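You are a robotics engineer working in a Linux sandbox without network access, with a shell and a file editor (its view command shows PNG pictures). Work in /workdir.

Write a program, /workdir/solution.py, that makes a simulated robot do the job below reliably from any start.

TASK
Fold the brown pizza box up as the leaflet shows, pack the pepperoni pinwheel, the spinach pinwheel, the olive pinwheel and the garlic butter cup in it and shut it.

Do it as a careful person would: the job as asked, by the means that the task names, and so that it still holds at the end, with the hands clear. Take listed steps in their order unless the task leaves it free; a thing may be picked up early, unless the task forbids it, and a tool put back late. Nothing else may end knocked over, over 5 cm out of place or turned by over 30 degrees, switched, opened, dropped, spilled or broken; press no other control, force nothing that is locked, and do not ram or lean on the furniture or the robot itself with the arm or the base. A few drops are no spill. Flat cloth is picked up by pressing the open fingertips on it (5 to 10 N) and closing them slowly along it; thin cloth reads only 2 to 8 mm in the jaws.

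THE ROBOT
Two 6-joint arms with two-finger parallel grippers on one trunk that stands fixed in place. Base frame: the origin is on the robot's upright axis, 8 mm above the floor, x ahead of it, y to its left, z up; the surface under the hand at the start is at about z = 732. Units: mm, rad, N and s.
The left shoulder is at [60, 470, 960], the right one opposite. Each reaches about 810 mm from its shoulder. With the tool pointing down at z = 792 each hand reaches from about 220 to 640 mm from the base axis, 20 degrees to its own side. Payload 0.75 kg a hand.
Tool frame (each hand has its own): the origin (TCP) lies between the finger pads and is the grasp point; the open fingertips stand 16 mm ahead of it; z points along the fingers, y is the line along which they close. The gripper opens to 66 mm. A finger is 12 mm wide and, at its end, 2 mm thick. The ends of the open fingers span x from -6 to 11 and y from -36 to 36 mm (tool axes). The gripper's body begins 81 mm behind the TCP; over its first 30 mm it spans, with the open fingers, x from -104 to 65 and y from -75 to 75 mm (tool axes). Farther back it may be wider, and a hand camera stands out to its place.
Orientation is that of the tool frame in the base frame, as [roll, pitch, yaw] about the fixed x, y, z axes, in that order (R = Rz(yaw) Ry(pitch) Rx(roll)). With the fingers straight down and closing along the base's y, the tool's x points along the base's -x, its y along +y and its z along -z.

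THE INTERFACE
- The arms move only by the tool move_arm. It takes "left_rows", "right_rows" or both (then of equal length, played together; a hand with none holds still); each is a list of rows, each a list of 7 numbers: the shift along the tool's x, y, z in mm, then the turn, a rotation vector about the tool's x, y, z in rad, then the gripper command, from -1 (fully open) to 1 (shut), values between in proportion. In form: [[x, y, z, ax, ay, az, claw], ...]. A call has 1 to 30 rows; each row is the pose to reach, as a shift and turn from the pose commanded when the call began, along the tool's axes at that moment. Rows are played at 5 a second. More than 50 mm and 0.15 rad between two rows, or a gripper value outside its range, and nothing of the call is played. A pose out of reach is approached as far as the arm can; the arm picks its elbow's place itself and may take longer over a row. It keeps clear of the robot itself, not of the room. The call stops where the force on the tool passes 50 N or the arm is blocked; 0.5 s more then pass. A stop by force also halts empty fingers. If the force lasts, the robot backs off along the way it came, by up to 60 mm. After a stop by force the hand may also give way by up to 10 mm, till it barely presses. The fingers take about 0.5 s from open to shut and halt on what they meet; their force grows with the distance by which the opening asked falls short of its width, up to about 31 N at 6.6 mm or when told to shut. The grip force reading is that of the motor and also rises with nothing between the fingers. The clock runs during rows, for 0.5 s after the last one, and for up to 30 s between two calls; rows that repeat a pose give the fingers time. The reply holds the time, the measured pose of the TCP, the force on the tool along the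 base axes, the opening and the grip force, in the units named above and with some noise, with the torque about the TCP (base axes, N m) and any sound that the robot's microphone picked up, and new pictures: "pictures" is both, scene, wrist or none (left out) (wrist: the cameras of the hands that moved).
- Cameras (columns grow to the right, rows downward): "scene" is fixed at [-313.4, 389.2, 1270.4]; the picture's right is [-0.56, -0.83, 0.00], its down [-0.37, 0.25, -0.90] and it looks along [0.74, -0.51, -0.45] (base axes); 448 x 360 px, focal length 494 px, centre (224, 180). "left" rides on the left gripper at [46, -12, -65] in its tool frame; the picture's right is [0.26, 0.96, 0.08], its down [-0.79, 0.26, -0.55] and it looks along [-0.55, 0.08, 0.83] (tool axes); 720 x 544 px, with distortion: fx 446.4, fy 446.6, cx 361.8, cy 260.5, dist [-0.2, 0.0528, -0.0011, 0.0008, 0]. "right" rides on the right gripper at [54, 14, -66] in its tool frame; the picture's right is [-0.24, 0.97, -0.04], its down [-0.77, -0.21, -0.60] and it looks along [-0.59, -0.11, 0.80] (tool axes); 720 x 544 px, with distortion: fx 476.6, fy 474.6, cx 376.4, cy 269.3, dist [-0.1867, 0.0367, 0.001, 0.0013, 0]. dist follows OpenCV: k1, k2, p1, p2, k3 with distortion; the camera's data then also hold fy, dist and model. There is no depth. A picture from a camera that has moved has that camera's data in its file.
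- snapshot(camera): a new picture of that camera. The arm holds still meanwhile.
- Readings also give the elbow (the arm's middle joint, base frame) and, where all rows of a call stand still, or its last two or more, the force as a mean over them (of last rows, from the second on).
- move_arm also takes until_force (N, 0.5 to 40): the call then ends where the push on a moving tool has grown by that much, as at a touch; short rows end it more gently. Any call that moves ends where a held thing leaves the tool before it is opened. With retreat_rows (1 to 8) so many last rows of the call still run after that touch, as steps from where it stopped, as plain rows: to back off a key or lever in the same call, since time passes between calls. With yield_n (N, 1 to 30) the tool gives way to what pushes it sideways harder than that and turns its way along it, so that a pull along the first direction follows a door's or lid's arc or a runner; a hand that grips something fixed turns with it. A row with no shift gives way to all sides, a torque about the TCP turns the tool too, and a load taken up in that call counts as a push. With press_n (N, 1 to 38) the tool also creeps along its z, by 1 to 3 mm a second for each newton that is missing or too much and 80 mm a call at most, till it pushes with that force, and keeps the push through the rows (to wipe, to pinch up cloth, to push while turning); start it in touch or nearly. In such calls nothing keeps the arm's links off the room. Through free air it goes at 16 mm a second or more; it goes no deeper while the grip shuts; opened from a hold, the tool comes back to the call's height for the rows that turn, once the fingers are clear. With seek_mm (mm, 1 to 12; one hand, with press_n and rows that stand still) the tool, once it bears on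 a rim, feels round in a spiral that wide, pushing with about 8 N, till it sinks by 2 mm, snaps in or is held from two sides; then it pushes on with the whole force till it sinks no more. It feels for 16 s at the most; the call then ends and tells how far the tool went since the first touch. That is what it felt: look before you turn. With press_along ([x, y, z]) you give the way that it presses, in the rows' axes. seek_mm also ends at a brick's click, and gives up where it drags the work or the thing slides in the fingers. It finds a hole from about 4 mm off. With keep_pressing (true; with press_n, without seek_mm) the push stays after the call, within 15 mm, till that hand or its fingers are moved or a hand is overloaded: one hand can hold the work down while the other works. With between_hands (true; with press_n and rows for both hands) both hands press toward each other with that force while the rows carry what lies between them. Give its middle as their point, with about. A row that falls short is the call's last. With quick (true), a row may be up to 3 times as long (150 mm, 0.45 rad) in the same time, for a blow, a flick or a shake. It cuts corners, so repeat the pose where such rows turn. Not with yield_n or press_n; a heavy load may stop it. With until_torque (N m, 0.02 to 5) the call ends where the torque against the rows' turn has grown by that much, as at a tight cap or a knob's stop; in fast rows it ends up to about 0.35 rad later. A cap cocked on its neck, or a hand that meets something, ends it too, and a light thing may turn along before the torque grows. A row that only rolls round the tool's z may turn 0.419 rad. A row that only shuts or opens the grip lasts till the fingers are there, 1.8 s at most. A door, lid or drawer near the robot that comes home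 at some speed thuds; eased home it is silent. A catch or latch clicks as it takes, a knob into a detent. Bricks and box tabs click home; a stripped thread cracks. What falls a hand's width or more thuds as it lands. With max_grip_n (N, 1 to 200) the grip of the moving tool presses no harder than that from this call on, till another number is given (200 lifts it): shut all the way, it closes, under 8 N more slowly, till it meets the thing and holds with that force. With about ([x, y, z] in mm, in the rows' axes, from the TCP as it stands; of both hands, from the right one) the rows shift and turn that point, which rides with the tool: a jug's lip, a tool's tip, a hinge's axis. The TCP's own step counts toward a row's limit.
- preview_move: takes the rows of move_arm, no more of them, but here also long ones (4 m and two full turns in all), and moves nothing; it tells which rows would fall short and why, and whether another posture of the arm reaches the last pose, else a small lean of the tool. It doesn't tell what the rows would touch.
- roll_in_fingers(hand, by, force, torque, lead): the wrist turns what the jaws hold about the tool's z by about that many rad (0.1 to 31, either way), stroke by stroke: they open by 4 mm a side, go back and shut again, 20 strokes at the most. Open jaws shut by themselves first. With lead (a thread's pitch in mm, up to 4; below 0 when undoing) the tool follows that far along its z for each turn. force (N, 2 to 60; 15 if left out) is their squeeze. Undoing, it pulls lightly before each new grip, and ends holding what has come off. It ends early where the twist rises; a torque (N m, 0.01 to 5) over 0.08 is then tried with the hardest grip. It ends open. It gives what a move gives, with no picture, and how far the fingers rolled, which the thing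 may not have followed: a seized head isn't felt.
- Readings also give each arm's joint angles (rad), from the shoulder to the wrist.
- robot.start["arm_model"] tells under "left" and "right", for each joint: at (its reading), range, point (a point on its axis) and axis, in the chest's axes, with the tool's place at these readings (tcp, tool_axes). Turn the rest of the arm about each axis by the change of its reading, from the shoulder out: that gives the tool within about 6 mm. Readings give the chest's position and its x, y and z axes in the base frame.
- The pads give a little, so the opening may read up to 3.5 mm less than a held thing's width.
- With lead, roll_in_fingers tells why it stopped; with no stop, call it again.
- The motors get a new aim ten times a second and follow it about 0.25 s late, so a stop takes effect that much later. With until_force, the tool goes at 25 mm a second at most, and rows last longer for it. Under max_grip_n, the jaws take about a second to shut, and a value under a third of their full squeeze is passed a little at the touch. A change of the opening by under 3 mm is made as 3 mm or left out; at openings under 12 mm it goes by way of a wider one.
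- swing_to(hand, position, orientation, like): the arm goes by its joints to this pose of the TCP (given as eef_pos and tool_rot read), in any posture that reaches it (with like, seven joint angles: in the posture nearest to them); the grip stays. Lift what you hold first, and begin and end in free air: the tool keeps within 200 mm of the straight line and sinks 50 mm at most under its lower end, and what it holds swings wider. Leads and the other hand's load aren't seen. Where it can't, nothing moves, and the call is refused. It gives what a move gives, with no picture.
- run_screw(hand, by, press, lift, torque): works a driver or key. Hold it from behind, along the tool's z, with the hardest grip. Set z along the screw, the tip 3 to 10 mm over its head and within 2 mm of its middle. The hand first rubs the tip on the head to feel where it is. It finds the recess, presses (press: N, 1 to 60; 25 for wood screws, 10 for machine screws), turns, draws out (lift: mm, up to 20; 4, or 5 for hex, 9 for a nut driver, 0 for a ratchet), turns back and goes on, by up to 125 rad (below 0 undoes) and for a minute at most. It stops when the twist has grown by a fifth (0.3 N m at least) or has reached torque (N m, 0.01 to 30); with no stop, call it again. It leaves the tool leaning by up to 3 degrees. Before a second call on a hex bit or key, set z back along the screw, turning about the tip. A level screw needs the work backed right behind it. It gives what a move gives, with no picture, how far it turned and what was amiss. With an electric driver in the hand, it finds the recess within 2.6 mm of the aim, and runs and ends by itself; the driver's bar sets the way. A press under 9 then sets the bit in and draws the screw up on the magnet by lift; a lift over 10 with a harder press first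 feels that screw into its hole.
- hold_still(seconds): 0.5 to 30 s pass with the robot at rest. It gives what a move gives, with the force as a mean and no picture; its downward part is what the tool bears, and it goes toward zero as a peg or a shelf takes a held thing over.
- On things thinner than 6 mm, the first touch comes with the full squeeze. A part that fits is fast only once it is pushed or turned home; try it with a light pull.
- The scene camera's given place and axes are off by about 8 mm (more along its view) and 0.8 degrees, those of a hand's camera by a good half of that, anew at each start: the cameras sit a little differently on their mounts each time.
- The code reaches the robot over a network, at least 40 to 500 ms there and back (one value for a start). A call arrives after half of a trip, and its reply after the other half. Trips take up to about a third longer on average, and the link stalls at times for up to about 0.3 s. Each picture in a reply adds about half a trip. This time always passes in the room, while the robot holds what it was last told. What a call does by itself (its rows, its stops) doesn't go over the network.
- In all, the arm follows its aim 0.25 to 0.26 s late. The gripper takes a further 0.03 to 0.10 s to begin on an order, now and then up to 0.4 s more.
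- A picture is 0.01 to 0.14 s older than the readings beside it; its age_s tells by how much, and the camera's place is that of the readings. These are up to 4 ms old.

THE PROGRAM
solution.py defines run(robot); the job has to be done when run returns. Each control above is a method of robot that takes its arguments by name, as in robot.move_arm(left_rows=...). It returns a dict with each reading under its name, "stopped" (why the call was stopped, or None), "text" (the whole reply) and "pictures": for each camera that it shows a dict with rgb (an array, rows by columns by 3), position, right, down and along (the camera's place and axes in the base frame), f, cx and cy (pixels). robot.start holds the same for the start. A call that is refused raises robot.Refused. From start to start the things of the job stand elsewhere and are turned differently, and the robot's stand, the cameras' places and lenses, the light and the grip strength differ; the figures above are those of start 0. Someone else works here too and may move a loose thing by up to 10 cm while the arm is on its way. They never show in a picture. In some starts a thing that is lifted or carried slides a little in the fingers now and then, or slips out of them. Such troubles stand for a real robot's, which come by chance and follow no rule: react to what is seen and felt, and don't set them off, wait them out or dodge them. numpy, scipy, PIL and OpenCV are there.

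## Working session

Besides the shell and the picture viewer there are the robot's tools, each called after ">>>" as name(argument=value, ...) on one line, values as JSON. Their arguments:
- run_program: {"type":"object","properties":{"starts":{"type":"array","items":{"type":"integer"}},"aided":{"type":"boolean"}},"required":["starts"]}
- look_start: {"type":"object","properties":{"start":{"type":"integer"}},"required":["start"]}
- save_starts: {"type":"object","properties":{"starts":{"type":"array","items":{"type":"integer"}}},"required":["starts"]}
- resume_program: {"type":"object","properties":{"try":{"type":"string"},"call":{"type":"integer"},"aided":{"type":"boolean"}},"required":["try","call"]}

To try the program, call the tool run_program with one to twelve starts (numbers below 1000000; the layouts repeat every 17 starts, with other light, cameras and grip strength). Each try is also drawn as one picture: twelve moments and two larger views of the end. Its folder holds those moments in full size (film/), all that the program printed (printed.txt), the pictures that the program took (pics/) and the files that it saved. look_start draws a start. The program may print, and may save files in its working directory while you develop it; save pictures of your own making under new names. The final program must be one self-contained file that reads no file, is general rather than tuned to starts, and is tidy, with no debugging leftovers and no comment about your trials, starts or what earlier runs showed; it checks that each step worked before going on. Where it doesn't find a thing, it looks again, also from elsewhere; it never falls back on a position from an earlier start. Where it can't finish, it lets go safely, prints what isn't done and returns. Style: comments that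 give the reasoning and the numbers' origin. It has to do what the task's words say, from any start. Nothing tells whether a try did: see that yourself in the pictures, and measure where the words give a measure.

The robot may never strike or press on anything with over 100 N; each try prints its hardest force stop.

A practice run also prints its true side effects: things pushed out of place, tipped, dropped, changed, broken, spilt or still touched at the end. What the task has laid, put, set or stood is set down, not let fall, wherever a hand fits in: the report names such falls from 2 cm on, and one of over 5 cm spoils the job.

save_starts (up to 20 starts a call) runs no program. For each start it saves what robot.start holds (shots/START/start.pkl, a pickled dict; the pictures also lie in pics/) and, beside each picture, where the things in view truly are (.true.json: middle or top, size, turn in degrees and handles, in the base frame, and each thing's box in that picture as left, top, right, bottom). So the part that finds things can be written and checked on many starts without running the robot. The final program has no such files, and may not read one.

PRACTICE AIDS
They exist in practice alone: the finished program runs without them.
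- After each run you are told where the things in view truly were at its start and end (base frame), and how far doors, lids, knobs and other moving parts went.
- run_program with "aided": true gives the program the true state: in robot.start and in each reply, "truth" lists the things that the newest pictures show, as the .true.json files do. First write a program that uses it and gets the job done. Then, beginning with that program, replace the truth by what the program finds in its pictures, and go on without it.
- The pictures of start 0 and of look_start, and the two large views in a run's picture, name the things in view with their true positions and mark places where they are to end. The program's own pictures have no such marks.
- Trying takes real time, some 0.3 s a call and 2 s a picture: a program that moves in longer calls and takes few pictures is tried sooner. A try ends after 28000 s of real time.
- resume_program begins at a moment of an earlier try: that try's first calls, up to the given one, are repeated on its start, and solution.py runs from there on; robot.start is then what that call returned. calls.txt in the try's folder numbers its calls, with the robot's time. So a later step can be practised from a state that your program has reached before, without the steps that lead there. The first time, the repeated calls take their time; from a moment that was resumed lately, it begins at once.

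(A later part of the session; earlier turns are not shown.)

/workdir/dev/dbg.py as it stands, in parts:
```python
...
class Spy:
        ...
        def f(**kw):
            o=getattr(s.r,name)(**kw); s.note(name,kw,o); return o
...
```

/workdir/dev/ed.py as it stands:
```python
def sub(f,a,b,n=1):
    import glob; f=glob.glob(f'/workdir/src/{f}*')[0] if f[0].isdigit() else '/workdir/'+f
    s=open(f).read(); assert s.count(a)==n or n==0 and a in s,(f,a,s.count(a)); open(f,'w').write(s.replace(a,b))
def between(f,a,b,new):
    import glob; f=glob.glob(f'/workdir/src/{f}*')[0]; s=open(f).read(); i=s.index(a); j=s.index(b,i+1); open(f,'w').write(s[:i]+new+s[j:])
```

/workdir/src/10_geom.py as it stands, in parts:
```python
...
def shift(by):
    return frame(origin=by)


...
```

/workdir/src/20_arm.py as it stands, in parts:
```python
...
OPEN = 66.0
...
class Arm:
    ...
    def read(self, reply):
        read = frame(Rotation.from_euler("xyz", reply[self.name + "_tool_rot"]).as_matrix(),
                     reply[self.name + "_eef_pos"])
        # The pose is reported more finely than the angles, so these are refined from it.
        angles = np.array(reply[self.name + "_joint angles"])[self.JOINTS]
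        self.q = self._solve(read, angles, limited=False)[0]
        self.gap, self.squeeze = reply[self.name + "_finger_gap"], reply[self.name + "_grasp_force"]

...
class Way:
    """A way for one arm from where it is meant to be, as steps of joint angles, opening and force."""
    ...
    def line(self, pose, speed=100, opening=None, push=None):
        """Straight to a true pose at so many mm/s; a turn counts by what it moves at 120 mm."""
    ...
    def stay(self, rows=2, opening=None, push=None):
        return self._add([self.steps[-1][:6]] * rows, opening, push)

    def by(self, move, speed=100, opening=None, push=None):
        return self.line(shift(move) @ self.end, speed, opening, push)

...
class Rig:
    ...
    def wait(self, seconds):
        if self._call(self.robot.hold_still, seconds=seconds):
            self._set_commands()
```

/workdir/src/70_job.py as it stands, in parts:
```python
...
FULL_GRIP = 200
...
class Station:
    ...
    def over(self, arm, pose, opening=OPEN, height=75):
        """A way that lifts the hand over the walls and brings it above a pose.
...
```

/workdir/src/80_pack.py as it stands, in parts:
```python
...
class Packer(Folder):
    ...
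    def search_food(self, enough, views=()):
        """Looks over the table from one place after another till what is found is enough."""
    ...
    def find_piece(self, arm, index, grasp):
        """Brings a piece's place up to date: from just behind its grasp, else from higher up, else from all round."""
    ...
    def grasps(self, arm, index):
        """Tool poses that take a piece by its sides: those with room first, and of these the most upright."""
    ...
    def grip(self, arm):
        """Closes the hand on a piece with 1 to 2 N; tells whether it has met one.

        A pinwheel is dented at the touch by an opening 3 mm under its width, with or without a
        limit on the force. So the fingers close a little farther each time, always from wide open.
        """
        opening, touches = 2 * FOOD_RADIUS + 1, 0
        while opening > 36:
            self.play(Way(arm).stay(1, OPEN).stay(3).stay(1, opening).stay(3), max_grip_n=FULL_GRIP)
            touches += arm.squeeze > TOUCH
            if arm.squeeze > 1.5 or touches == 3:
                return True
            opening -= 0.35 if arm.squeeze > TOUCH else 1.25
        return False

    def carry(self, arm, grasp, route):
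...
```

```bash
cd /workdir && cat dev/dbg.py dev/dev.py; cat mock | head -90; cat dev/lib.py
```

```text
import pickle, zlib
np.set_printoptions(precision=1, suppress=True, linewidth=200)
TN={'left side':'far side','right side':'near side','left front ear':'far front ear','right front ear':'near front ear','left back ear':'far back ear','right back ear':'near back ear','front wall':'front','wall top':'top','inner wall':'inner','back wall':'back','lid':'lid','left lid wing':'far wing','right lid wing':'near wing','lid flap':'flap'}
AB={'far side':'fS','near side':'nS','far front ear':'fFE','near front ear':'nFE','far back ear':'fBE','near back ear':'nBE','far wing':'fW','near wing':'nW'}
def true_box(truth, prev=None):
    T={t['name']:t for t in truth}; ang=dict(prev.angles) if prev else dict.fromkeys(PANELS,0.)
    for a,b in TN.items():
        if 'brown pizza box '+a in T: ang[b]=T['brown pizza box '+a]['now']
    if 'brown pizza box' in T:
        b=T['brown pizza box']; pose=frame(turn(Z,b['yaw']-180),b['centre']); tilt=b['tilt']
    else: pose=prev.pose if prev else np.eye(4); tilt=-1
    if tilt==0:
        b0=Box(np.eye(4),ang); P=[np.zeros(3)]; Q=[b['centre']]
        for a,n in TN.items():
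            t=T.get('brown pizza box '+a)
            if t and PANELS[n].parent=='floor': P.append(PANELS[n].point); Q.append(t['pivot'])
            elif t and n in('top','inner','lid','flap') and abs(ang['front' if n in('top','inner') else 'back'])<1: P.append(apply(b0.panel(n),PANELS[n].point)); Q.append(t['pivot'])
        r=least_squares(lambda x:np.r_[(apply(pose@nudge(np.r_[x[:3],0,0,x[3]]),P)-Q).ravel(),x[3]*.06],np.zeros(4)).x; pose=pose@nudge(np.r_[r[:3],0,0,r[3]])
    B=Box(pose,ang); B.tilt=tilt; B.seen=[b for a,b in TN.items() if 'brown pizza box '+a in T]
    return B
class Spy:
    """Wraps the robot: logs every reply, keeps the truth."""
    def __init__(s, robot):
        s.r=robot; s.start=robot.start; s.Refused=robot.Refused; s.n=0; s.log=[]; s.tb=None; s.T={}; s.last=robot.start; s.note('start',{},robot.start); s.n=0
    def note(s,name,kw,o):
        s.n+=1
        if o.get('truth'): s.tb=true_box(o['truth'],s.tb); s.truth=o['truth']; s.T.update({t['name']:t for t in s.truth})
        if 'clock' in o: s.last=o
        odd=[l for l in o['text'].split('\n') if not l.startswith(('left_','right_','chest','clock','left joints','right joints','taken','pictures','stops so far'))]
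        if odd: print('   #',s.n+BASE,odd)
    def __getattr__(s,name):
        def f(**kw):
            o=getattr(s.r,name)(**kw); s.note(name,kw,o); return o
        return f
    def say(s,tag=''):
        b=s.tb
        if b is None: print(f'[{s.n+BASE} {s.last["clock"]:.0f}s] {tag}'); return
        print(f'[{s.n+BASE} {s.last["clock"]:.0f}s] {tag} |',*b.pose[:3,3].round().astype(int),'yaw %.0f'%np.degrees(rotvec(b.pose[:3,:3])[2]),f'tilt {b.tilt}' if b.tilt else '',' '.join(f'{AB.get(k,k)}{"=" if k in b.seen else "?"}{v:.0f}' for k,v in b.angles.items() if abs(v)>.7))
import os,sys,traceback,base64,inspect,time
KEYS='begin clear centre fside nside fears bears front roll back fwing nwing flap open pack shut'.split()
def who(k=2,n=2): return '<'.join(f'{f.function}:{f.lineno}' for f in inspect.stack(0)[k:k+n])
_fit_box,_find_food=fit_box,find_food
def dump(views,**k):
    s=J; pickle.dump(dict(views=[(v.pic,v.pose,v.blind>0,v.camera.arm.name) for v in views],tpose=s.spy.tb and s.E@s.spy.tb.pose,tang=s.spy.tb and s.spy.tb.angles,seen=s.spy.tb and s.spy.tb.seen,T=s.spy.T,E=s.E,**k),open(f'w{s.spy.n+BASE:04d}_{k["tag"]}.pkl','wb'))
def fit_box(views,box,creases,reach):
    b=_fit_box(views,box,creases,reach); s=J; t=s.spy.tb
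    dump(views,tag='box',pose0=box.pose,ang0=box.angles,creases=creases,reach=reach)
    if b is None: s.spy.say(f'L FAIL {who(3)}'); return b
    sup=np.concatenate([Outline(v,b).support() for v in views]); o=f'L {who(3,1)} n{len(sup)} {sup.mean():.2f}'
    if t:
        d=inverse(s.E@t.pose)@b.pose; o+=f' e{np.r_[d[:2,3],np.degrees(rotvec(d[:3,:3])[2])]}'
        o+=''.join(f' {AB.get(k,k)}:{a:.0f}/{t.angles[k]:.0f}' for k,a in b.angles.items() if k in creases or k in t.seen and abs(a-t.angles[k])>4)
        print(f'[{s.spy.n+BASE}]',o)
    else: print(f'[{s.spy.n+BASE}]',o,b.pose[:2,3].round(),''.join(f' {AB.get(k,k)}:{b.angles[k]:.0f}' for k in creases))
    return b
def find_food(views,box):
    F=_find_food(views,box); s=J; dump(views[-3:],tag='food',pose0=box.pose,ang0=box.angles)
    T={k[:3]:apply(s.E,t['centre']) for k,t in s.spy.T.items() if 'pinw' in k or 'cup' in k}
    print(f'[{s.spy.n+BASE}] FOOD {len(views)}v',*[f'{f[:2].round()}'+(lambda k:f'{k}{(f-T[k])[:2]}' if k else '')(min(T,key=lambda k:norm(T[k]-f),default=None)) for f in F]); return F
_view=HandCamera.view
def view(self,pic): v=_view(self,pic); v.pic=pic; return v
HandCamera.view=view
class Dev(Job):
    """Logging and checkpoints."""
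    def __init__(s,robot):
        global J; J=s
        s.spy=robot if type(robot).__name__=='MR' else Spy(robot)
        if not all(h in s.spy.start['pictures'] for h in HANDS):
            s.spy.start=dict(s.spy.start,pictures={h:s.spy.snapshot(camera=h)['pictures'][h] for h in HANDS})
        super().__init__(s.spy); s.E=np.eye(4); s.play=s.lplay
    def lplay(s,*ways,**k):
        try: s.rig.play(*ways,**k)
        finally:
            F=inverse(s.box.pose)
            s.spy.say(f'P {who(2,1)} '+' '.join(f"{a.name[0]}{apply(F@a.pose(),TIP).round()} d{apply(F@a.pose(),TIP)-apply(F@a.pose(a.aim),TIP)} F{np.array(s.rig.reply[a.name+'_force']).round()} g{a.gap:.0f}/{s.rig.reply[a.name+'_grasp_force']:.1f}" for a in (w.arm for w in ways)))
    def survey_blank(s,h):
        ok=super().survey_blank(h)
        if s.spy.tb: s.E=s.box.pose@inverse(s.spy.tb.pose)
        print('SURVEY',ok,s.box.pose[:3,3],s.spy.tb and (s.box.pose-s.spy.tb.pose)[:3,3],*[a.offsets*1000 for a in s.arms]); return ok
    def let_go(s):
        e=sys.exc_info(); print('TROUBLE',s.spy.n+BASE,e[1],[(f.name,f.lineno) for f in traceback.extract_tb(e[2])][:5])
        if NORETRY: raise RuntimeError
        super().let_go()
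    def state(s): return dict(cal={a.name:(a.offsets,inverse(c.reported_mount)@c.mount,a.command,a.aim,a.heading,0,a.push,a.opening) for a,c in s.cameras.items()},box=(s.box.pose,s.box.angles),other={k:getattr(s,k) for k in ('E','food','outward')})
    def restore(s,st):
        for a,c in s.cameras.items(): a.offsets,m,a.command,a.aim,a.heading,a.trim,a.push,a.opening=st['cal'][a.name]; c.mount=c.reported_mount@m
        s.box=Box(st['box'][0]).folded(st['box'][1]); s.__dict__.update(st['other'])
        if s.box.angles['top']>85: s.box.angles.update({k:90 for k in PANELS if k.endswith(("side","front ear","front","top","inner"))})
def run(robot):
    try:
        global BASE,STEPS
        if STATE: _,BASE,k,state=min(STATE,key=lambda s:abs(s[0]-robot.start['clock'])); STEPS=[s for s in STEPS if s not in KEYS or k not in KEYS or KEYS.index(s)>KEYS.index(k)]
        j=Dev(robot); S=dict(zip(KEYS,j.steps()))
        if STATE: j.restore(pickle.loads(base64.b64decode(state)))
        for st in STEPS:
            print('STEP',st,'call',j.spy.n+BASE)
            if st in S: j.attempt(*S[st][1:])
            else: globals()[st](j)
            j.spy.snapshot(camera='scene'); j.rig.wait(.5); j.spy.say('DONE '+st)
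            pickle.dump((j.spy.n+BASE,j.state()),open(f'after_{st}.pkl','wb'))
        j.spy.say('END')
    except Exception: print('CRASH',traceback.format_exc()[-1500:])
    print(' '*3500)
#!/usr/bin/env python3
"""Runs the built solution.py's STEPS on a kinematic mock; prints reach failures and least clearances per play()."""
import sys,pickle,inspect
exec(open('/workdir/solution.py').read())
from scipy.spatial import cKDTree
class MR:
    mock=1; n=0; Refused=KeyError; start=pickle.load(open('/workdir/shots/7/start.pkl','rb'))
    def say(s,t): pass
    def hold_still(s,**k): return s.start
    def snapshot(s,**k): return s.start
def cloud(gap):
    B=(((-33,33),(-75,75),(-110,-81)),((42,65),(-25,25),(-82,-58)),((-104,-55),(-22,22),(-135,-93)),((-30,30),(-25,25),(-230,-110)))
    P=[(x,y,z) for b in B for x in np.linspace(*b[0],6) for y in np.linspace(*b[1],11) for z in np.linspace(*b[2],7)]
    F=[(x,s*(gap/2+y),16.2-k) for s in(1,-1) for k in np.linspace(0,95,20) for x in np.linspace(max(-30,-2-.34*k-.5*max(0,k-40)),min(22,8+.22*k),4) for y in (min(5,.09*k),min(24,2+.38*k))]
    return np.array(P),np.array(F)
class M(Dev):
    def let_go(s): raise
    def survey_blank(s,h): return Job.survey_blank(s,h)
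    def find_piece(s,*a): pass
    def search_food(s,*a): return s.food or [vec(x,y,s.table) for x,y in FOOD]
    def prise_up(s,arm,name,*a): super().prise_up(arm,name,*a); s.box.angles[name]=48 if name=='front' else 5 if name=='back' else 20; return True
    def mplay(s,*ways,**k):
        n=max(len(w.steps) for w in ways); m=dict(hands=999,bench=999,table=999,box=999,leaf=999,elbow=9,wrist=9,roll=0); touch=set()
        for w in ways: w.arm.command=w.arm.read_pose(w.steps[0][:6])
        cm={w.arm:Rig._commands(w,n) for w in ways}; m['cmd']=999
        for i in range(n):
            for a in cm:
                if i: a.cq=cm[a][i,:6]
            for w in ways: st=w.steps[min(i,len(w.steps)-1)]; a=w.arm; a.q=a.aim=st[:6]; a.opening=st[6]; a.gap=max(st[6],50*(inspect.stack(0)[1].function=='carry')); a.push=st[7:]
            C=[]
            for a in (s.left,s.right):
                P,F=(apply(a.pose(),c) for c in cloud(a.gap)); J=a._chain(a.q)[1]; fore=np.vstack([np.linspace(J[2],J[4],12)+d*22 for d in np.r_[np.eye(3),-np.eye(3)]]); P=np.vstack([P,fore]); A=np.vstack([P,F]); C.append(A)
                m['bench']=min(m['bench'],np.maximum(A[:,0]-175,A[:,2]-850).min()); m['table']=min(m['table'],P[:,2].min()-s.table)
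                m['leaf']=min(m['leaf'],np.maximum((515+2*s.outward+.72*(A[:,2]-s.table)-A[:,0])*.8,A[:,1]-0).min())
                if any(w.arm is a for w in ways): m['elbow']=min(m['elbow'],a.q[2]); m['wrist']=min(m['wrist'],a.q[4]); m['roll']=max(m['roll'],abs(a.q[5]),abs(a.q[3]))
                for nm,pn in PANELS.items():
                    l=apply(inverse(s.box.panel(nm)),F)
                    if nm!='floor' and np.hypot(np.maximum(pn.outside_by(l),0),l[:,2]).min()<6: touch.add(a.name[0]+':'+AB.get(nm,nm))
                    l=apply(inverse(s.box.panel(nm)),P); m['box']=min(m['box'],np.hypot(np.maximum(pn.outside_by(l),0),l[:,2]).min())
            m['hands']=min(m['hands'],cKDTree(C[0]).query(C[1])[0].min())
            K=[apply(a.pose(getattr(a,'cq',a.q)),np.vstack(cloud(a.gap))) for a in (s.left,s.right)]
            if norm(K[0].mean(0)-K[1].mean(0))<350: m['cmd']=min(m['cmd'],*(cKDTree(p).query(q)[0].min() for p,q in ((K[0],K[1]),(K[0],C[1]),(C[0],K[1]))))
        lim=dict(cmd=float(os.environ.get('CMD',25)),hands=28,bench=10,table=25,box=12,leaf=5,elbow=.42,wrist=.25); bad={k:round(float(v),2) for k,v in m.items() if (v>2.85 if k=='roll' else v<lim[k])}
        s.rows+=n+4; s.rig.reply=dict(s.rig.reply,clock=s.rig.reply['clock']+99); s.rig.heard+='click'*(k.get('max_grip_n')==9)
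        if bad or touch and '-t' in sys.argv: print('\n  ',*[f'{f.function}:{f.lineno}' for f in inspect.stack(0)[1:3]],bad or '',*sorted(touch),end=' ')
fit_box=lambda v,b,*a:b; calibrate=lambda *a:0; borne_out=lambda *a,**k:True; HandCamera.look=lambda s:type('V',(),dict(camera=s))
FOOD=[(299,-93),(568,-145),(553,-27),(377,-7)]
j=M(MR()); j.play=j.rig.play=j.mplay; j.rig.wait=lambda *a,**k:0; j.rows=0; S=dict(zip(KEYS,j.steps())); j.surveys=[(0,[])]
if STATE:
    j.restore(pickle.loads(base64.b64decode(STATE[0][3])))
    for a in j.cameras: a.q=a.aim; a.gap=a.opening
else:
    j.box=Box(frame(turn(Z,1),(431,-347,735))); j.outward=float(sys.argv[1]) if sys.argv[1:2] and sys.argv[1][0]!='-' else 0
    L=[int(a[2:]) for a in sys.argv if a[:2]=='-l']
    if L:
        import json,glob; T={t['name']:t for f in glob.glob(f'/workdir/shots/{L[0]}/pics/*.true.json') for t in json.load(open(f))['things']}
        b=T['brown pizza box']; j.box=Box(frame(turn(Z,b['yaw']-180),b['centre'])); j.outward=max(0,b['centre'][0]-412)
        FOOD=[t['centre'][:2] for k,t in T.items() if 'pinw' in k or 'cup' in k]; FOOD+=[(300,150),(470,200)][:4-len(FOOD)]; print('LAYOUT',L,b['centre'],b['yaw'])
for st in STEPS:
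    if st=='begin': continue
    print(st,end=' ')
    try: S[st][1]() if st in S else globals()[st](j)
    except Failed as e: print('  FAILED',e,[(f.name,f.lineno) for f in traceback.extract_tb(sys.exc_info()[2])[1:-1]]); break
print('seconds',j.rows/5)
import glob,pickle,json,time,sys,warnings
warnings.simplefilter('ignore')
exec(''.join(open(f).read() for f in sorted(glob.glob('/workdir/src/[1-6]*.py'))+['/workdir/dev/dbg.py']))
def load(f):
    """-> dict, views, prior box, true box"""
    D=pickle.load(open(f,'rb')); V=[]
    for p,pose,bl,n in D['views']:
        v=View(p); v.pose=pose; v.blind=np.maximum(v.dark,bl.astype(np.float32)); v.raw=p['rgb']; v.arm=n; V.append(v)
    return D,V,Box(D['pose0']).folded(D['ang0']),D['tpose'] is not None and Box(D['tpose']).folded(D['tang'])
def W(run,n,tag='box'): return glob.glob(f'/workdir/runs/{run}/w{n:04d}_{tag}.pkl')[0]
def err(b,t):
    d=inverse(t.pose)@b.pose; return np.r_[d[:2,3],np.degrees(rotvec(d[:3,:3])[2])]
def draw(v,b,txt=''):
    im=v.raw[...,::-1].copy(); o=Outline(v,b)
    for P,c in ((o.points,(0,255,0)),(o.dashed,(255,0,255))):
        for p in v.project(P): cv2.circle(im,tuple(int(x) for x in p),3,c,-1)
    im[v.blind>0]//=2; cv2.putText(im,txt,(5,25),0,.9,(0,255,255),2); return im
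def sheet(I,c=4,w=400):
    I=[cv2.resize(i,(w,w*3//4),interpolation=cv2.INTER_AREA) for i in I]; I+=[I[0]*0]*(-len(I)%c); cv2.imwrite('/workdir/v/sheet.png',np.vstack([np.hstack(I[i:i+c]) for i in range(0,len(I),c)]))
```

```bash
cd /workdir && sed -i 's/        try: s.rig.play(\*ways,\*\*k)/        try: return s.rig.play(*ways,**k)/; s/g{a.gap:.0f}/g{a.gap:.1f}/' dev/dev.py && python3 - <<'EOF'
s=open('/workdir/mock').read()
s=s.replace("bad or '',*sorted(touch),end=' ')\n","bad or '',*sorted(touch),end=' ')\n        return True\n    def grip(s,arm): return True\n")
open('/workdir/mock','w').write(s)
EOF
cat >> dev/exp.py <<'EOF'

def griptest6(j):
    j.food=j.search_food(lambda f:len(f)>=4)[:4]; j.food.sort(key=lambda f:-f[1]); a=j.left
    o=[]
    def rd(): return f"{a.gap:.1f}/{a.squeeze:.1f}"
    def play(*w,**k): r=j.rig.play(*w,**k); o.append(f'{a.opening:.1f}:'+rd()); return r
    for i in range(4):
        if not j.grasps(a,i): continue
        g=j.grasps(a,i)[0]; j.find_piece(a,i,g); g=j.grasps(a,i)[0]; j.find_piece(a,i,g); g=j.grasps(a,i)[0]
        j.play(j.over(a,g,height=64).line(shift(25*Z)@g,60).line(g,40)); j.play=play; first=57
        for n in range(7):
            global FOOD_RADIUS
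            FOOD_RADIUS=(first-1)/2
            o.clear(); j.grip(a); first=a.opening+2+np.random.rand()*1.25; FOOD_RADIUS=28
            o.append('|'); j.play(Way(a).by(30*Z,45).by(40*Y,150).by(-40*Y,150)); j.play(Way(a).line(g,45))
            print('G',i,*o[-8:])
        j.play(Way(a).stay(1,OPEN).stay(2).by(70*Z)); j.play=j.lplay
EOF
./mk griptest6 059_128 begin 058_131 begin -n
```

```text
resume runs/059_start128 31
resume runs/058_start131 31
```

>>> resume_program(try="runs/059_start128", call=31, aided=true)

```text
start 128: the program ran to its end; ended at 771 s after 288 calls; force stops 0; side effects: pinwheel broken; pinwheel broken; pinwheel broken; picture: runs/065_start128/film.png
truly, at the start (base frame, mm): brown pizza box middle [334.0, -162.0, 737.0], turned 173.0 degrees; pepperoni pinwheel middle [374.0, 196.0, 746.0], turned 135.0 degrees; brown pizza box inside top [334.0, -164.0, 738.0], turned 173.0 degrees; spinach pinwheel middle [471.0, 130.0, 746.0], turned 127.0 degrees; olive pinwheel middle [370.0, 91.0, 746.0], turned -8.0 degrees; garlic butter cup middle [543.0, 130.0, 745.0], turned 93.0 degrees; brown pizza box front wall middle [350.0, -41.0, 737.0], turned to -0.0 degrees (shut 90.0, open 0.0); brown pizza box wall top middle [353.0, -12.0, 737.0], turned to -0.0 degrees (shut 90.0, open 0.0); brown pizza box inner wall middle [357.0, 16.0, 737.0], turned to 0.0 degrees (shut 90.0, open 0.0); brown pizza box right side middle [218.0, -147.0, 737.0], turned to -0.0 degrees (shut 90.0, open 0.0); brown pizza box left side middle [450.0, -177.0, 737.0], turned to 0.0 degrees (shut 90.0, open 0.0); brown pizza box left front ear middle [466.0, -55.0, 737.0], turned to -0.0 degrees (shut 90.0, open 0.0); brown pizza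 box back wall middle [318.0, -283.0, 737.0], turned to -0.0 degrees (shut 90.0, open 0.0); brown pizza box right back ear middle [202.0, -268.0, 737.0], turned to 0.0 degrees (shut 90.0, open 0.0); brown pizza box left back ear middle [434.0, -298.0, 737.0], turned to 0.0 degrees (shut 90.0, open 0.0); brown pizza box lid middle [303.0, -399.0, 737.0], turned to 0.0 degrees (shut 90.0, open 0.0)
truly, at the end (base frame, mm): brown pizza box middle [334.0, -162.0, 737.0], turned 173.0 degrees; pepperoni pinwheel middle [375.0, 194.0, 746.0], turned 124.0 degrees; brown pizza box inside top [334.0, -164.0, 738.0], turned 173.0 degrees; spinach pinwheel middle [472.0, 129.0, 746.0], turned 125.0 degrees; olive pinwheel middle [371.0, 87.0, 746.0], turned -5.0 degrees; garlic butter cup middle [553.0, 123.0, 745.0], turned 92.0 degrees; brown pizza box inner wall middle [357.0, 16.0, 737.0], turned to 0.0 degrees (shut 90.0, open 0.0); brown pizza box wall top middle [353.0, -12.0, 737.0], turned to -0.0 degrees (shut 90.0, open 0.0); brown pizza box front wall middle [350.0, -41.0, 737.0], turned to -0.0 degrees (shut 90.0, open 0.0); brown pizza box left front ear middle [466.0, -55.0, 737.0], turned to -0.0 degrees (shut 90.0, open 0.0); brown pizza box right front ear middle [233.0, -25.0, 737.0], turned to -0.0 degrees (shut 90.0, open 0.0); brown pizza box back wall middle [318.0, -283.0, 737.0], turned to -0.0 degrees (shut 90.0, open 0.0); brown pizza box lid middle [303.0, -399.0, 737.0], turned to 0.0 degrees (shut 90.0, open 0.0); brown pizza box left back ear middle [434.0, -298.0, 737.0], turned to 0.0 degrees (shut 90.0, open 0.0); brown pizza box left lid wing middle [409.0, -416.0, 737.0], turned to 0.0 degrees (shut 90.0, open 0.0); brown pizza box right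 back ear middle [202.0, -268.0, 737.0], turned to 0.0 degrees (shut 90.0, open 0.0)
truly, parts that move: brown pizza box front wall turns from 90 (shut) to 0 (open) degrees: -0 at the start, -0 to -0 on the way, -0 at the end; brown pizza box wall top turns from 90 (shut) to 0 (open) degrees: -0 at the start, -0 to -0 on the way, -0 at the end; brown pizza box inner wall turns from 90 (shut) to 0 (open) degrees: 0 at the start, 0 to 0 on the way, 0 at the end; brown pizza box right side turns from 90 (shut) to 0 (open) degrees: -0 at the start, -0 to -0 on the way, -0 at the end; brown pizza box left side turns from 90 (shut) to 0 (open) degrees: 0 at the start, 0 to 0 on the way, 0 at the end; brown pizza box left front ear turns from 90 (shut) to 0 (open) degrees: -0 at the start, -0 to -0 on the way, -0 at the end; brown pizza box back wall turns from 90 (shut) to 0 (open) degrees: -0 at the start, -0 to -0 on the way, -0 at the end; brown pizza box right back ear turns from 90 (shut) to 0 (open) degrees: 0 at the start, 0 to 0 on the way, 0 at the end
```

```bash
cd /workdir && grep -E '^G |#|CRASH' runs/065*/printed.txt | cut -c1-220
```

```text
G 0 55.8:55.9/0.2 54.5:55.1/0.0 53.2:53.0/0.1 52.0:52.0/0.4 50.8:50.0/1.7 | 50.8:50.0/0.9 50.8:50.0/1.8
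   # 58 ['stopped in row 8 (left hand): the held thing left the tool; the commanded pose is now the measured one']
G 0 50.8:50.8/0.0 49.6:50.0/0.1 48.3:49.0/0.0 47.1:47.1/0.7 46.7:46.1/1.6 | 46.7:46.1/2.1 46.7:46.1/1.8
G 0 47.9:48.1/0.3 46.6:46.9/0.0 45.4:45.1/0.0 44.1:44.4/0.8 43.8:42.0/1.9 | 43.8:42.0/1.4 43.8:42.0/1.8
G 0 45.9:46.1/0.1 44.7:45.1/0.0 43.4:43.4/0.7 43.1:41.8/2.6 | 43.1:41.8/1.6 43.1:41.8/2.8
   # 86 ['stopped in row 6 (left hand): the held thing left the tool; the commanded pose is now the measured one']
G 0 45.4:45.9/0.0 44.2:44.2/1.4 43.8:45.1/0.0 42.6:41.8/2.1 | 42.6:41.8/2.3 42.6:41.8/1.7
G 0 44.8:44.9/0.0 43.6:42.0/1.9 | 43.6:42.0/2.0 43.6:42.0/1.8
G 0 46.5:46.1/0.1 45.2:45.1/0.0 44.0:44.4/1.2 43.6:42.0/2.2 | 43.6:42.0/1.5 43.6:42.0/2.2
   # 116 ['stopped in row 6 (left hand): the held thing left the tool; the commanded pose is now the measured one']
G 1 54.5:55.1/0.1 53.2:53.0/0.2 52.0:52.0/0.0 50.8:51.2/0.4 49.5:48.6/1.6 | 49.5:48.6/1.3 49.5:48.6/1.2
   # 124 ['stopped in row 6 (left hand): the held thing left the tool; the commanded pose is now the measured one']
   # 132 ['stopped in row 7 (left hand): the held thing left the tool; the commanded pose is now the measured one']
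G 1 48.2:48.6/0.1 46.9:46.9/0.6 46.6:44.9/1.3 46.2:46.1/0.3 45.0:44.5/1.5 | 45.0:44.5/1.5 45.0:44.5/2.1
   # 141 ['stopped in row 8 (left hand): the held thing left the tool; the commanded pose is now the measured one']
G 1 47.8:47.6/0.0 46.6:44.9/1.2 46.2:46.1/0.2 45.0:44.5/2.5 | 45.0:44.5/1.8 45.0:44.5/2.1
G 1 48.0:47.6/0.1 46.7:46.8/1.0 46.4:44.9/1.7 | 46.4:44.9/1.8 46.4:45.1/2.2
G 1 46.3:46.2/0.8 45.9:46.1/0.0 44.7:45.1/0.1 43.4:43.4/1.2 43.1:43.4/0.6 | 43.1:43.4/1.2 43.1:43.4/1.3
G 1 44.3:44.0/0.0 43.1:43.4/1.4 42.7:43.0/0.0 41.5:42.0/0.0 40.2:40.3/1.6 | 40.2:40.5/1.4 40.2:40.5/1.2
G 1 40.1:40.3/0.8 39.7:40.0/0.2 38.5:38.9/0.1 37.2:37.2/1.0 36.9:35.5/2.7 | 36.9:35.5/2.2 36.9:35.5/2.1
G 2 53.2:53.6/0.0 52.0:51.5/0.1 50.8:50.5/0.1 49.5:49.5/0.1 48.2:48.5/27.9 | 48.2:48.5/27.8 48.2:48.5/28.4
G 2 50.7:51.0/0.2 49.4:49.0/0.1 48.2:48.3/0.8 47.8:47.9/27.8 | 47.8:47.9/27.9 47.8:47.9/27.5
G 2 50.6:50.8/0.0 49.4:49.0/0.1 48.1:48.5/1.2 47.8:48.3/0.2 46.5:46.9/27.8 | 46.5:46.9/27.6 46.5:46.9/28.2
G 2 48.9:49.0/0.1 47.6:47.6/6.6 | 47.6:47.6/6.8 47.6:47.6/7.1
G 2 50.3:50.7/0.1 49.1:49.6/0.1 47.8:47.9/1.2 47.5:47.6/27.6 | 47.5:47.6/27.6 47.5:47.6/27.6
G 2 50.4:50.7/0.0 49.1:49.6/0.0 47.9:47.9/0.6 47.5:47.9/0.0 46.3:47.1/3.9 | 46.3:47.1/3.3 46.3:47.1/3.5
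G 2 49.1:49.0/0.1 47.9:47.9/6.2 | 47.9:47.9/6.9 47.9:47.9/6.3
   # 244 ['stopped in row 8 (left hand): the held thing left the tool; the commanded pose is now the measured one']
   # 247 ['stopped in row 6 (left hand): the held thing left the tool; the commanded pose is now the measured one']
G 3 52.0:51.9/0.1 50.8:50.8/0.0 49.5:50.0/0.4 48.2:48.3/1.1 47.9:46.9/1.9 | 47.9:46.9/1.4 47.9:46.9/0.9
   # 255 ['stopped in row 6 (left hand): the held thing left the tool; the commanded pose is now the measured one']
G 3 48.2:48.5/0.0 47.0:45.4/1.2 46.6:46.4/0.0 45.4:45.2/0.5 45.0:45.2/0.9 | 45.0:45.2/0.6 45.0:45.2/0.4
   # 268 ['stopped in row 8 (left hand): the held thing left the tool; the commanded pose is now the measured one']
   # 272 ['stopped in row 7 (left hand): the held thing left the tool; the commanded pose is now the measured one']
G 3 46.0:46.1/0.1 44.8:45.2/0.4 43.5:43.4/0.8 43.2:43.4/0.6 42.8:42.3/1.7 | 42.8:42.3/1.3 42.8:42.3/1.2
   # 283 ['stopped in row 8 (left hand): the held thing left the tool; the commanded pose is now the measured one']
G 3 44.5:44.2/0.7 44.1:44.4/1.2 43.8:43.9/0.1 42.5:42.8/0.0 41.3:41.1/0.6 | 41.3:41.1/1.0 41.3:41.1/1.4
   # 292 ['stopped in row 8 (left hand): the held thing left the tool; the commanded pose is now the measured one']
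   # 295 ['stopped in row 7 (left hand): the held thing left the tool; the commanded pose is now the measured one']
G 3 42.9:43.0/0.1 41.7:41.7/0.1 40.4:40.6/0.0 39.2:38.9/0.3 37.9:37.6/1.7 | 37.9:37.4/1.4 37.9:37.4/0.9
   # 303 ['stopped in row 7 (left hand): the held thing left the tool; the commanded pose is now the measured one']
G 3 41.0:41.0/0.1 39.7:41.0/0.1 38.5:37.6/1.7 | 38.5:37.6/0.9 38.5:37.6/2.0
G 3 39.4:39.6/0.1 38.2:38.6/0.5 37.8:37.7/1.1 37.5:37.9/0.1 36.2:36.0/0.7 | 36.2:36.0/0.4 36.2:36.0/0.1
```

```bash
cd /workdir && python3 - <<'EOF'
exec(open('/workdir/dev/ed.py').read())
sub('80','''            self.play(Way(arm).stay(1, OPEN).stay(3).stay(1, opening).stay(3), max_grip_n=FULL_GRIP)
''','''            self.play(Way(arm).stay(1, opening).stay(4))
''')
sub('80','''            opening -= 0.35 if arm.squeeze > TOUCH else 1.25
''','''            opening -= 0.35 if arm.squeeze > TOUCH else 1.25
            self.play(Way(arm).stay(1, OPEN).stay(1))
''')
EOF
sed -i "s/def play(\*w,\*\*k): r=j.rig.play(\*w,\*\*k); o.append(f'{a.opening:.1f}:'+rd()); return r/def play(*w,**k): r=j.rig.play(*w,**k); a.opening<OPEN and o.append(f'{a.opening:.1f}:'+rd()); return r/" dev/exp.py
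./mk griptest6 059_128 begin 058_131 begin -n
```

```text
resume runs/059_start128 31
resume runs/058_start131 31
```

>>> resume_program(try="runs/059_start128", call=31, aided=true)

```text
start 128: the program ran to its end; ended at 1457 s after 791 calls; force stops 0; side effects: pinwheel broken; pinwheel broken; pinwheel broken; picture: runs/066_start128/film.png
truly, at the start (base frame, mm): brown pizza box middle [334.0, -162.0, 737.0], turned 173.0 degrees; pepperoni pinwheel middle [374.0, 196.0, 746.0], turned 135.0 degrees; brown pizza box inside top [334.0, -164.0, 738.0], turned 173.0 degrees; spinach pinwheel middle [471.0, 130.0, 746.0], turned 127.0 degrees; olive pinwheel middle [370.0, 91.0, 746.0], turned -8.0 degrees; garlic butter cup middle [543.0, 130.0, 745.0], turned 93.0 degrees; brown pizza box front wall middle [350.0, -41.0, 737.0], turned to -0.0 degrees (shut 90.0, open 0.0); brown pizza box wall top middle [353.0, -12.0, 737.0], turned to -0.0 degrees (shut 90.0, open 0.0); brown pizza box inner wall middle [357.0, 16.0, 737.0], turned to 0.0 degrees (shut 90.0, open 0.0); brown pizza box right side middle [218.0, -147.0, 737.0], turned to -0.0 degrees (shut 90.0, open 0.0); brown pizza box left side middle [450.0, -177.0, 737.0], turned to 0.0 degrees (shut 90.0, open 0.0); brown pizza box left front ear middle [466.0, -55.0, 737.0], turned to -0.0 degrees (shut 90.0, open 0.0); brown pizza box back wall middle [318.0, -283.0, 737.0], turned to -0.0 degrees (shut 90.0, open 0.0); brown pizza box right back ear middle [202.0, -268.0, 737.0], turned to 0.0 degrees (shut 90.0, open 0.0); brown pizza box left back ear middle [434.0, -298.0, 737.0], turned to 0.0 degrees (shut 90.0, open 0.0); brown pizza box lid middle [303.0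, -399.0, 737.0], turned to 0.0 degrees (shut 90.0, open 0.0)
truly, at the end (base frame, mm): brown pizza box middle [334.0, -162.0, 737.0], turned 173.0 degrees; pepperoni pinwheel middle [379.0, 192.0, 746.0], turned 125.0 degrees; brown pizza box inside top [334.0, -164.0, 738.0], turned 173.0 degrees; spinach pinwheel middle [471.0, 129.0, 746.0], turned 125.0 degrees; olive pinwheel middle [370.0, 88.0, 746.0], turned -6.0 degrees; garlic butter cup middle [540.0, 131.0, 745.0], turned 89.0 degrees; brown pizza box inner wall middle [357.0, 16.0, 737.0], turned to 0.0 degrees (shut 90.0, open 0.0); brown pizza box wall top middle [353.0, -12.0, 737.0], turned to -0.0 degrees (shut 90.0, open 0.0); brown pizza box front wall middle [350.0, -41.0, 737.0], turned to -0.0 degrees (shut 90.0, open 0.0); brown pizza box left front ear middle [466.0, -55.0, 737.0], turned to -0.0 degrees (shut 90.0, open 0.0); brown pizza box right front ear middle [233.0, -25.0, 737.0], turned to -0.0 degrees (shut 90.0, open 0.0); brown pizza box back wall middle [318.0, -283.0, 737.0], turned to -0.0 degrees (shut 90.0, open 0.0); brown pizza box lid middle [303.0, -399.0, 737.0], turned to 0.0 degrees (shut 90.0, open 0.0); brown pizza box left back ear middle [434.0, -298.0, 737.0], turned to 0.0 degrees (shut 90.0, open 0.0); brown pizza box left lid wing middle [409.0, -416.0, 737.0], turned to 0.0 degrees (shut 90.0, open 0.0); brown pizza box right lid wing middle [197.0, -389.0, 737.0], turned to 0.0 degrees (shut 90.0, open 0.0)
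truly, parts that move: brown pizza box front wall turns from 90 (shut) to 0 (open) degrees: -0 at the start, -0 to -0 on the way, -0 at the end; brown pizza box wall top turns from 90 (shut) to 0 (open) degrees: -0 at the start, -0 to -0 on the way, -0 at the end; brown pizza box inner wall turns from 90 (shut) to 0 (open) degrees: 0 at the start, 0 to 0 on the way, 0 at the end; brown pizza box right side turns from 90 (shut) to 0 (open) degrees: -0 at the start, -0 to -0 on the way, -0 at the end; brown pizza box left side turns from 90 (shut) to 0 (open) degrees: 0 at the start, 0 to 0 on the way, 0 at the end; brown pizza box left front ear turns from 90 (shut) to 0 (open) degrees: -0 at the start, -0 to -0 on the way, -0 at the end; brown pizza box back wall turns from 90 (shut) to 0 (open) degrees: -0 at the start, -0 to -0 on the way, -0 at the end; brown pizza box right back ear turns from 90 (shut) to 0 (open) degrees: 0 at the start, 0 to 0 on the way, 0 at the end
```

```bash
cd /workdir && grep -E '^G |#|CRASH' $(ls -d runs/*_start* | tail -1)/printed.txt | cut -c1-220
```

```text
   # 64 ['stopped in row 3 (left hand): the held thing left the tool; the commanded pose is now the measured one']
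   # 75 ['stopped in row 3 (left hand): the held thing left the tool; the commanded pose is now the measured one']
G 0 47.0:47.3/0.0 45.8:46.1/0.1 44.5:44.2/0.2 43.2:43.4/1.1 42.9:42.7/2.4 | 42.9:42.7/2.0 42.9:42.7/2.2
G 0 43.8:43.9/0.6 43.4:43.4/0.1 42.2:42.0/0.1 40.9:40.6/0.0 39.7:39.8/0.0 38.4:38.8/0.1 37.2:36.7/0.2 |
G 0 44.1:43.9/0.0 42.9:42.8/0.0 41.6:41.8/0.0 40.4:40.8/0.1 39.1:38.8/0.0 37.9:37.7/0.0 36.6:36.7/0.0 |
G 0 44.4:44.9/0.0 43.1:42.8/0.0 41.9:41.8/0.1 40.6:40.8/0.0 39.4:39.8/0.0 38.1:37.7/0.0 36.9:36.7/0.0 |
G 0 43.9:43.9/0.0 42.6:42.8/0.1 41.4:41.8/0.0 40.1:39.8/0.0 38.9:38.8/0.1 37.6:37.7/0.0 36.4:36.7/0.0 |
G 0 44.6:44.9/0.0 43.3:43.9/0.1 42.1:41.8/0.0 40.8:40.8/0.2 39.6:39.8/0.0 38.3:38.8/0.1 37.1:36.7/0.2 |
G 0 44.7:44.9/0.0 43.4:43.9/0.0 42.2:41.8/0.1 40.9:40.8/0.1 39.7:39.8/0.1 38.4:38.8/0.1 37.2:36.7/0.1 |
   # 397 ['stopped in row 2 (left hand): the held thing left the tool; the commanded pose is now the measured one']
G 1 52.0:51.9/0.1 50.8:50.7/0.1 49.5:49.6/0.0 48.2:49.5/0.2 47.0:46.2/2.2 | 47.0:46.2/1.6 47.0:46.2/1.9
G 1 50.1:50.2/0.2 48.8:49.0/0.1 47.6:46.2/1.6 | 47.6:46.2/1.1 47.6:46.2/1.2
G 1 50.3:50.2/0.0 49.0:49.0/0.0 47.8:46.1/2.0 | 47.8:46.1/1.3 47.8:46.2/1.5
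G 1 50.6:50.2/0.0 49.3:49.0/0.0 48.1:48.5/1.0 47.7:46.1/1.6 | 47.7:46.1/1.6 47.7:46.1/1.3
G 1 50.6:50.2/0.1 49.3:49.0/0.1 48.1:48.3/0.7 47.7:46.1/2.4 | 47.7:46.1/1.7 47.7:46.1/1.8
   # 441 ['stopped in row 2 (left hand): the held thing left the tool; the commanded pose is now the measured one']
   # 452 ['stopped in row 3 (left hand): the held thing left the tool; the commanded pose is now the measured one']
G 1 46.9:47.1/0.0 45.6:46.1/0.1 44.4:44.4/0.4 43.1:43.4/1.5 42.8:42.7/2.6 | 42.8:42.7/2.2 42.8:42.7/1.8
   # 462 ['stopped in row 3 (left hand): the held thing left the tool; the commanded pose is now the measured one']
G 1 42.6:43.0/0.0 41.3:41.5/1.0 41.0:41.1/0.0 39.7:40.0/0.0 38.5:38.4/1.0 | 38.5:38.4/1.6 38.5:38.4/1.2
G 2 53.2:53.0/0.2 52.0:52.0/0.0 50.8:51.0/0.2 49.5:50.0/0.0 48.2:49.0/2.5 | 48.2:49.0/2.4 48.2:49.0/2.8
G 2 51.5:51.9/0.1 50.2:51.2/3.0 | 50.2:51.2/3.6 50.2:51.2/3.0
G 2 52.7:51.2/2.9 | 52.7:51.2/3.8 52.7:51.2/2.8
G 2 52.8:53.0/0.1 51.5:51.0/0.1 50.3:50.0/0.0 49.0:49.3/0.5 48.7:48.8/28.0 | 48.7:48.8/27.7 48.7:48.8/27.5
G 2 51.3:51.9/0.0 50.0:49.8/0.2 48.8:49.1/0.6 48.4:48.6/1.5 48.1:48.5/2.7 | 48.1:48.5/2.3 48.1:48.5/2.0
G 2 50.4:51.5/0.0 49.1:49.1/0.4 47.9:48.8/5.6 | 47.9:48.8/5.6 47.9:48.8/5.7
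G 2 50.4:50.8/0.0 49.1:49.0/0.5 48.8:49.1/0.6 48.4:48.6/2.1 | 48.4:48.6/1.7 48.4:48.6/1.5
   # 573 ['stopped in row 2 (left hand): the held thing left the tool; the commanded pose is now the measured one']
   # 580 ['stopped in row 2 (left hand): the held thing left the tool; the commanded pose is now the measured one']
   # 595 ['stopped in row 3 (left hand): the held thing left the tool; the commanded pose is now the measured one']
G 3 44.5:44.4/0.7 44.1:44.2/0.7 43.8:44.2/0.1 42.5:43.9/0.1 41.3:40.5/1.3 | 41.3:40.5/1.9 41.3:40.5/1.3
   # 605 ['stopped in row 3 (left hand): the held thing left the tool; the commanded pose is now the measured one']
   # 610 ['stopped in row 3 (left hand): the held thing left the tool; the commanded pose is now the measured one']
G 3 44.1:44.5/0.1 42.9:43.2/0.3 41.6:40.5/1.3 41.3:40.5/1.6 | 41.3:40.5/1.3 41.3:40.5/1.4
   # 622 ['stopped in row 2 (left hand): the held thing left the tool; the commanded pose is now the measured one']
   # 631 ['stopped in row 3 (left hand): the held thing left the tool; the commanded pose is now the measured one']
G 3 42.8:42.7/0.3 41.5:41.0/0.1 40.3:40.3/0.5 39.9:41.1/0.0 38.7:37.9/1.7 | 38.7:37.9/2.2 38.7:37.9/1.8
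   # 645 ['stopped in row 5 (left hand): the held thing left the tool; the commanded pose is now the measured one']
   # 649 ['stopped in row 3 (left hand): the held thing left the tool; the commanded pose is now the measured one']
G 3 41.3:41.0/0.2 40.1:40.1/1.2 39.7:39.8/0.2 38.5:38.8/0.0 37.2:37.1/1.2 36.9:37.2/0.1 |
G 3 44.2:44.0/0.1 43.0:43.0/0.1 41.7:42.0/0.1 40.5:40.0/0.0 39.2:38.9/0.0 38.0:38.1/0.1 36.7:37.1/0.1 |
G 3 44.4:44.0/0.1 43.1:43.0/0.1 41.9:42.0/0.0 40.6:41.0/0.0 39.4:38.9/0.2 38.1:38.1/0.1 36.9:37.1/0.1 |
G 3 44.4:44.0/0.0 43.1:43.0/0.0 41.9:42.0/0.1 40.6:41.0/0.0 39.4:38.9/0.1 38.1:38.1/0.0 36.9:37.1/0.1 |
```

```bash
cd /workdir
cat >> dev/exp.py <<'EOF'

def griptest7(j):
    j.food=j.search_food(lambda f:len(f)>=4)[:4]; j.food.sort(key=lambda f:-f[1]); a=j.left
    def rd(): return f"{a.gap:.1f}/{a.squeeze:.1f}"
    for i,(mg,rows,to) in zip((1,3,0),RECIPES):
        g=j.grasps(a,i)[0]; j.find_piece(a,i,g); g=j.grasps(a,i)[0]
        j.play(j.over(a,g,height=64).line(shift(25*Z)@g,60).line(g,40))
        o=[]
        for n in range(9):
            j.rig.play(Way(a).stay(1,opening=57-n%3).stay(3))
            j.rig.play(Way(a).stay(rows,opening=to),max_grip_n=mg); o.append(rd()); j.rig.wait(1); o[-1]+='>'+rd()
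        print('G probe',i,mg,rows,*o)
        j.play(Way(a).stay(1,OPEN).stay(2).by(70*Z))
RECIPES=[(1,30,42),(2,30,42),(3.5,30,42)]
EOF
./mk griptest7 059_128 begin -n
```

```text
resume runs/059_start128 31
```

>>> resume_program(try="runs/059_start128", call=31, aided=true)

```text
start 128: the program ran to its end; ended at 484 s after 121 calls; force stops 0; side effects: pinwheel broken; pinwheel broken; pinwheel broken; picture: runs/067_start128/film.png
truly, at the start (base frame, mm): brown pizza box middle [334.0, -162.0, 737.0], turned 173.0 degrees; pepperoni pinwheel middle [374.0, 196.0, 746.0], turned 135.0 degrees; brown pizza box inside top [334.0, -164.0, 738.0], turned 173.0 degrees; spinach pinwheel middle [471.0, 130.0, 746.0], turned 127.0 degrees; olive pinwheel middle [370.0, 91.0, 746.0], turned -8.0 degrees; garlic butter cup middle [543.0, 130.0, 745.0], turned 93.0 degrees; brown pizza box front wall middle [350.0, -41.0, 737.0], turned to -0.0 degrees (shut 90.0, open 0.0); brown pizza box wall top middle [353.0, -12.0, 737.0], turned to -0.0 degrees (shut 90.0, open 0.0); brown pizza box inner wall middle [357.0, 16.0, 737.0], turned to 0.0 degrees (shut 90.0, open 0.0); brown pizza box right side middle [218.0, -147.0, 737.0], turned to -0.0 degrees (shut 90.0, open 0.0); brown pizza box left side middle [450.0, -177.0, 737.0], turned to 0.0 degrees (shut 90.0, open 0.0); brown pizza box left front ear middle [466.0, -55.0, 737.0], turned to -0.0 degrees (shut 90.0, open 0.0); brown pizza box back wall middle [318.0, -283.0, 737.0], turned to -0.0 degrees (shut 90.0, open 0.0); brown pizza box right back ear middle [202.0, -268.0, 737.0], turned to 0.0 degrees (shut 90.0, open 0.0); brown pizza box left back ear middle [434.0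, -298.0, 737.0], turned to 0.0 degrees (shut 90.0, open 0.0); brown pizza box lid middle [303.0, -399.0, 737.0], turned to 0.0 degrees (shut 90.0, open 0.0)
truly, at the end (base frame, mm): brown pizza box middle [334.0, -162.0, 737.0], turned 173.0 degrees; pepperoni pinwheel middle [372.0, 199.0, 746.0], turned 124.0 degrees; brown pizza box inside top [334.0, -164.0, 738.0], turned 173.0 degrees; spinach pinwheel middle [470.0, 129.0, 746.0], turned 125.0 degrees; olive pinwheel middle [367.0, 92.0, 746.0], turned -6.0 degrees; garlic butter cup middle [543.0, 130.0, 745.0], turned 93.0 degrees; brown pizza box inner wall middle [357.0, 16.0, 737.0], turned to 0.0 degrees (shut 90.0, open 0.0); brown pizza box back wall middle [318.0, -283.0, 737.0], turned to -0.0 degrees (shut 90.0, open 0.0); brown pizza box lid middle [303.0, -399.0, 737.0], turned to 0.0 degrees (shut 90.0, open 0.0); brown pizza box left back ear middle [434.0, -298.0, 737.0], turned to 0.0 degrees (shut 90.0, open 0.0); brown pizza box left lid wing middle [409.0, -416.0, 737.0], turned to 0.0 degrees (shut 90.0, open 0.0); brown pizza box wall top middle [353.0, -12.0, 737.0], turned to -0.0 degrees (shut 90.0, open 0.0); brown pizza box right lid wing middle [197.0, -389.0, 737.0], turned to 0.0 degrees (shut 90.0, open 0.0); brown pizza box right back ear middle [202.0, -268.0, 737.0], turned to 0.0 degrees (shut 90.0, open 0.0); brown pizza box front wall middle [350.0, -41.0, 737.0], turned to -0.0 degrees (shut 90.0, open 0.0); brown pizza box lid flap middle [289.0, -511.0, 737.0], turned to 0.0 degrees (shut 90.0, open 0.0)
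truly, parts that move: brown pizza box front wall turns from 90 (shut) to 0 (open) degrees: -0 at the start, -0 to -0 on the way, -0 at the end; brown pizza box wall top turns from 90 (shut) to 0 (open) degrees: -0 at the start, -0 to -0 on the way, -0 at the end; brown pizza box inner wall turns from 90 (shut) to 0 (open) degrees: 0 at the start, 0 to 0 on the way, 0 at the end; brown pizza box right side turns from 90 (shut) to 0 (open) degrees: -0 at the start, -0 to -0 on the way, -0 at the end; brown pizza box left side turns from 90 (shut) to 0 (open) degrees: 0 at the start, 0 to 0 on the way, 0 at the end; brown pizza box left front ear turns from 90 (shut) to 0 (open) degrees: -0 at the start, -0 to -0 on the way, -0 at the end; brown pizza box back wall turns from 90 (shut) to 0 (open) degrees: -0 at the start, -0 to -0 on the way, -0 at the end; brown pizza box right back ear turns from 90 (shut) to 0 (open) degrees: 0 at the start, 0 to 0 on the way, 0 at the end
```

```bash
cd /workdir && grep -E '^G |#|CRASH' $(ls -d runs/*_start* | tail -1)/printed.txt | cut -c1-260
```

```text
   # 46 ['stopped in row 13 (left hand): the held thing left the tool; the commanded pose is now the measured one']
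G probe 1 1 30 46.8/1.2>46.8/0.0 46.9/1.2>46.9/0.9 46.9/0.5>46.9/0.9 46.2/1.4>46.2/1.2 42.7/0.1>42.7/0.0 42.7/0.0>42.7/0.1 41.7/0.2>41.7/0.1 41.0/1.2>41.0/0.3 40.3/0.9>40.3/1.6
   # 81 ['stopped in row 19 (left hand): the held thing left the tool; the commanded pose is now the measured one']
   # 84 ['stopped in row 11 (left hand): the held thing left the tool; the commanded pose is now the measured one']
   # 92 ['stopped in row 30 (left hand): the held thing left the tool; the commanded pose is now the measured one']
G probe 3 2 30 42.7/2.5>42.7/2.7 43.2/1.4>43.2/0.7 41.8/0.0>41.8/0.1 42.8/0.0>42.8/0.1 41.1/0.8>41.1/1.2 42.2/0.1>42.2/0.1 41.5/0.9>41.5/1.0 40.8/0.5>40.8/0.2 42.8/0.1>42.8/0.0
   # 129 ['stopped in row 30 (left hand): the held thing left the tool; the commanded pose is now the measured one']
   # 143 ['stopped in row 30 (left hand): the held thing left the tool; the commanded pose is now the measured one']
G probe 0 3.5 30 46.2/4.2>46.2/4.1 47.1/2.2>47.1/1.7 42.3/0.7>42.3/1.1 41.7/0.6>41.7/1.1 43.7/0.2>43.7/0.0 42.2/1.2>42.2/0.6 42.5/0.7>42.5/1.2 41.8/1.3>41.8/1.3 42.2/1.1>42.3/1.3
```

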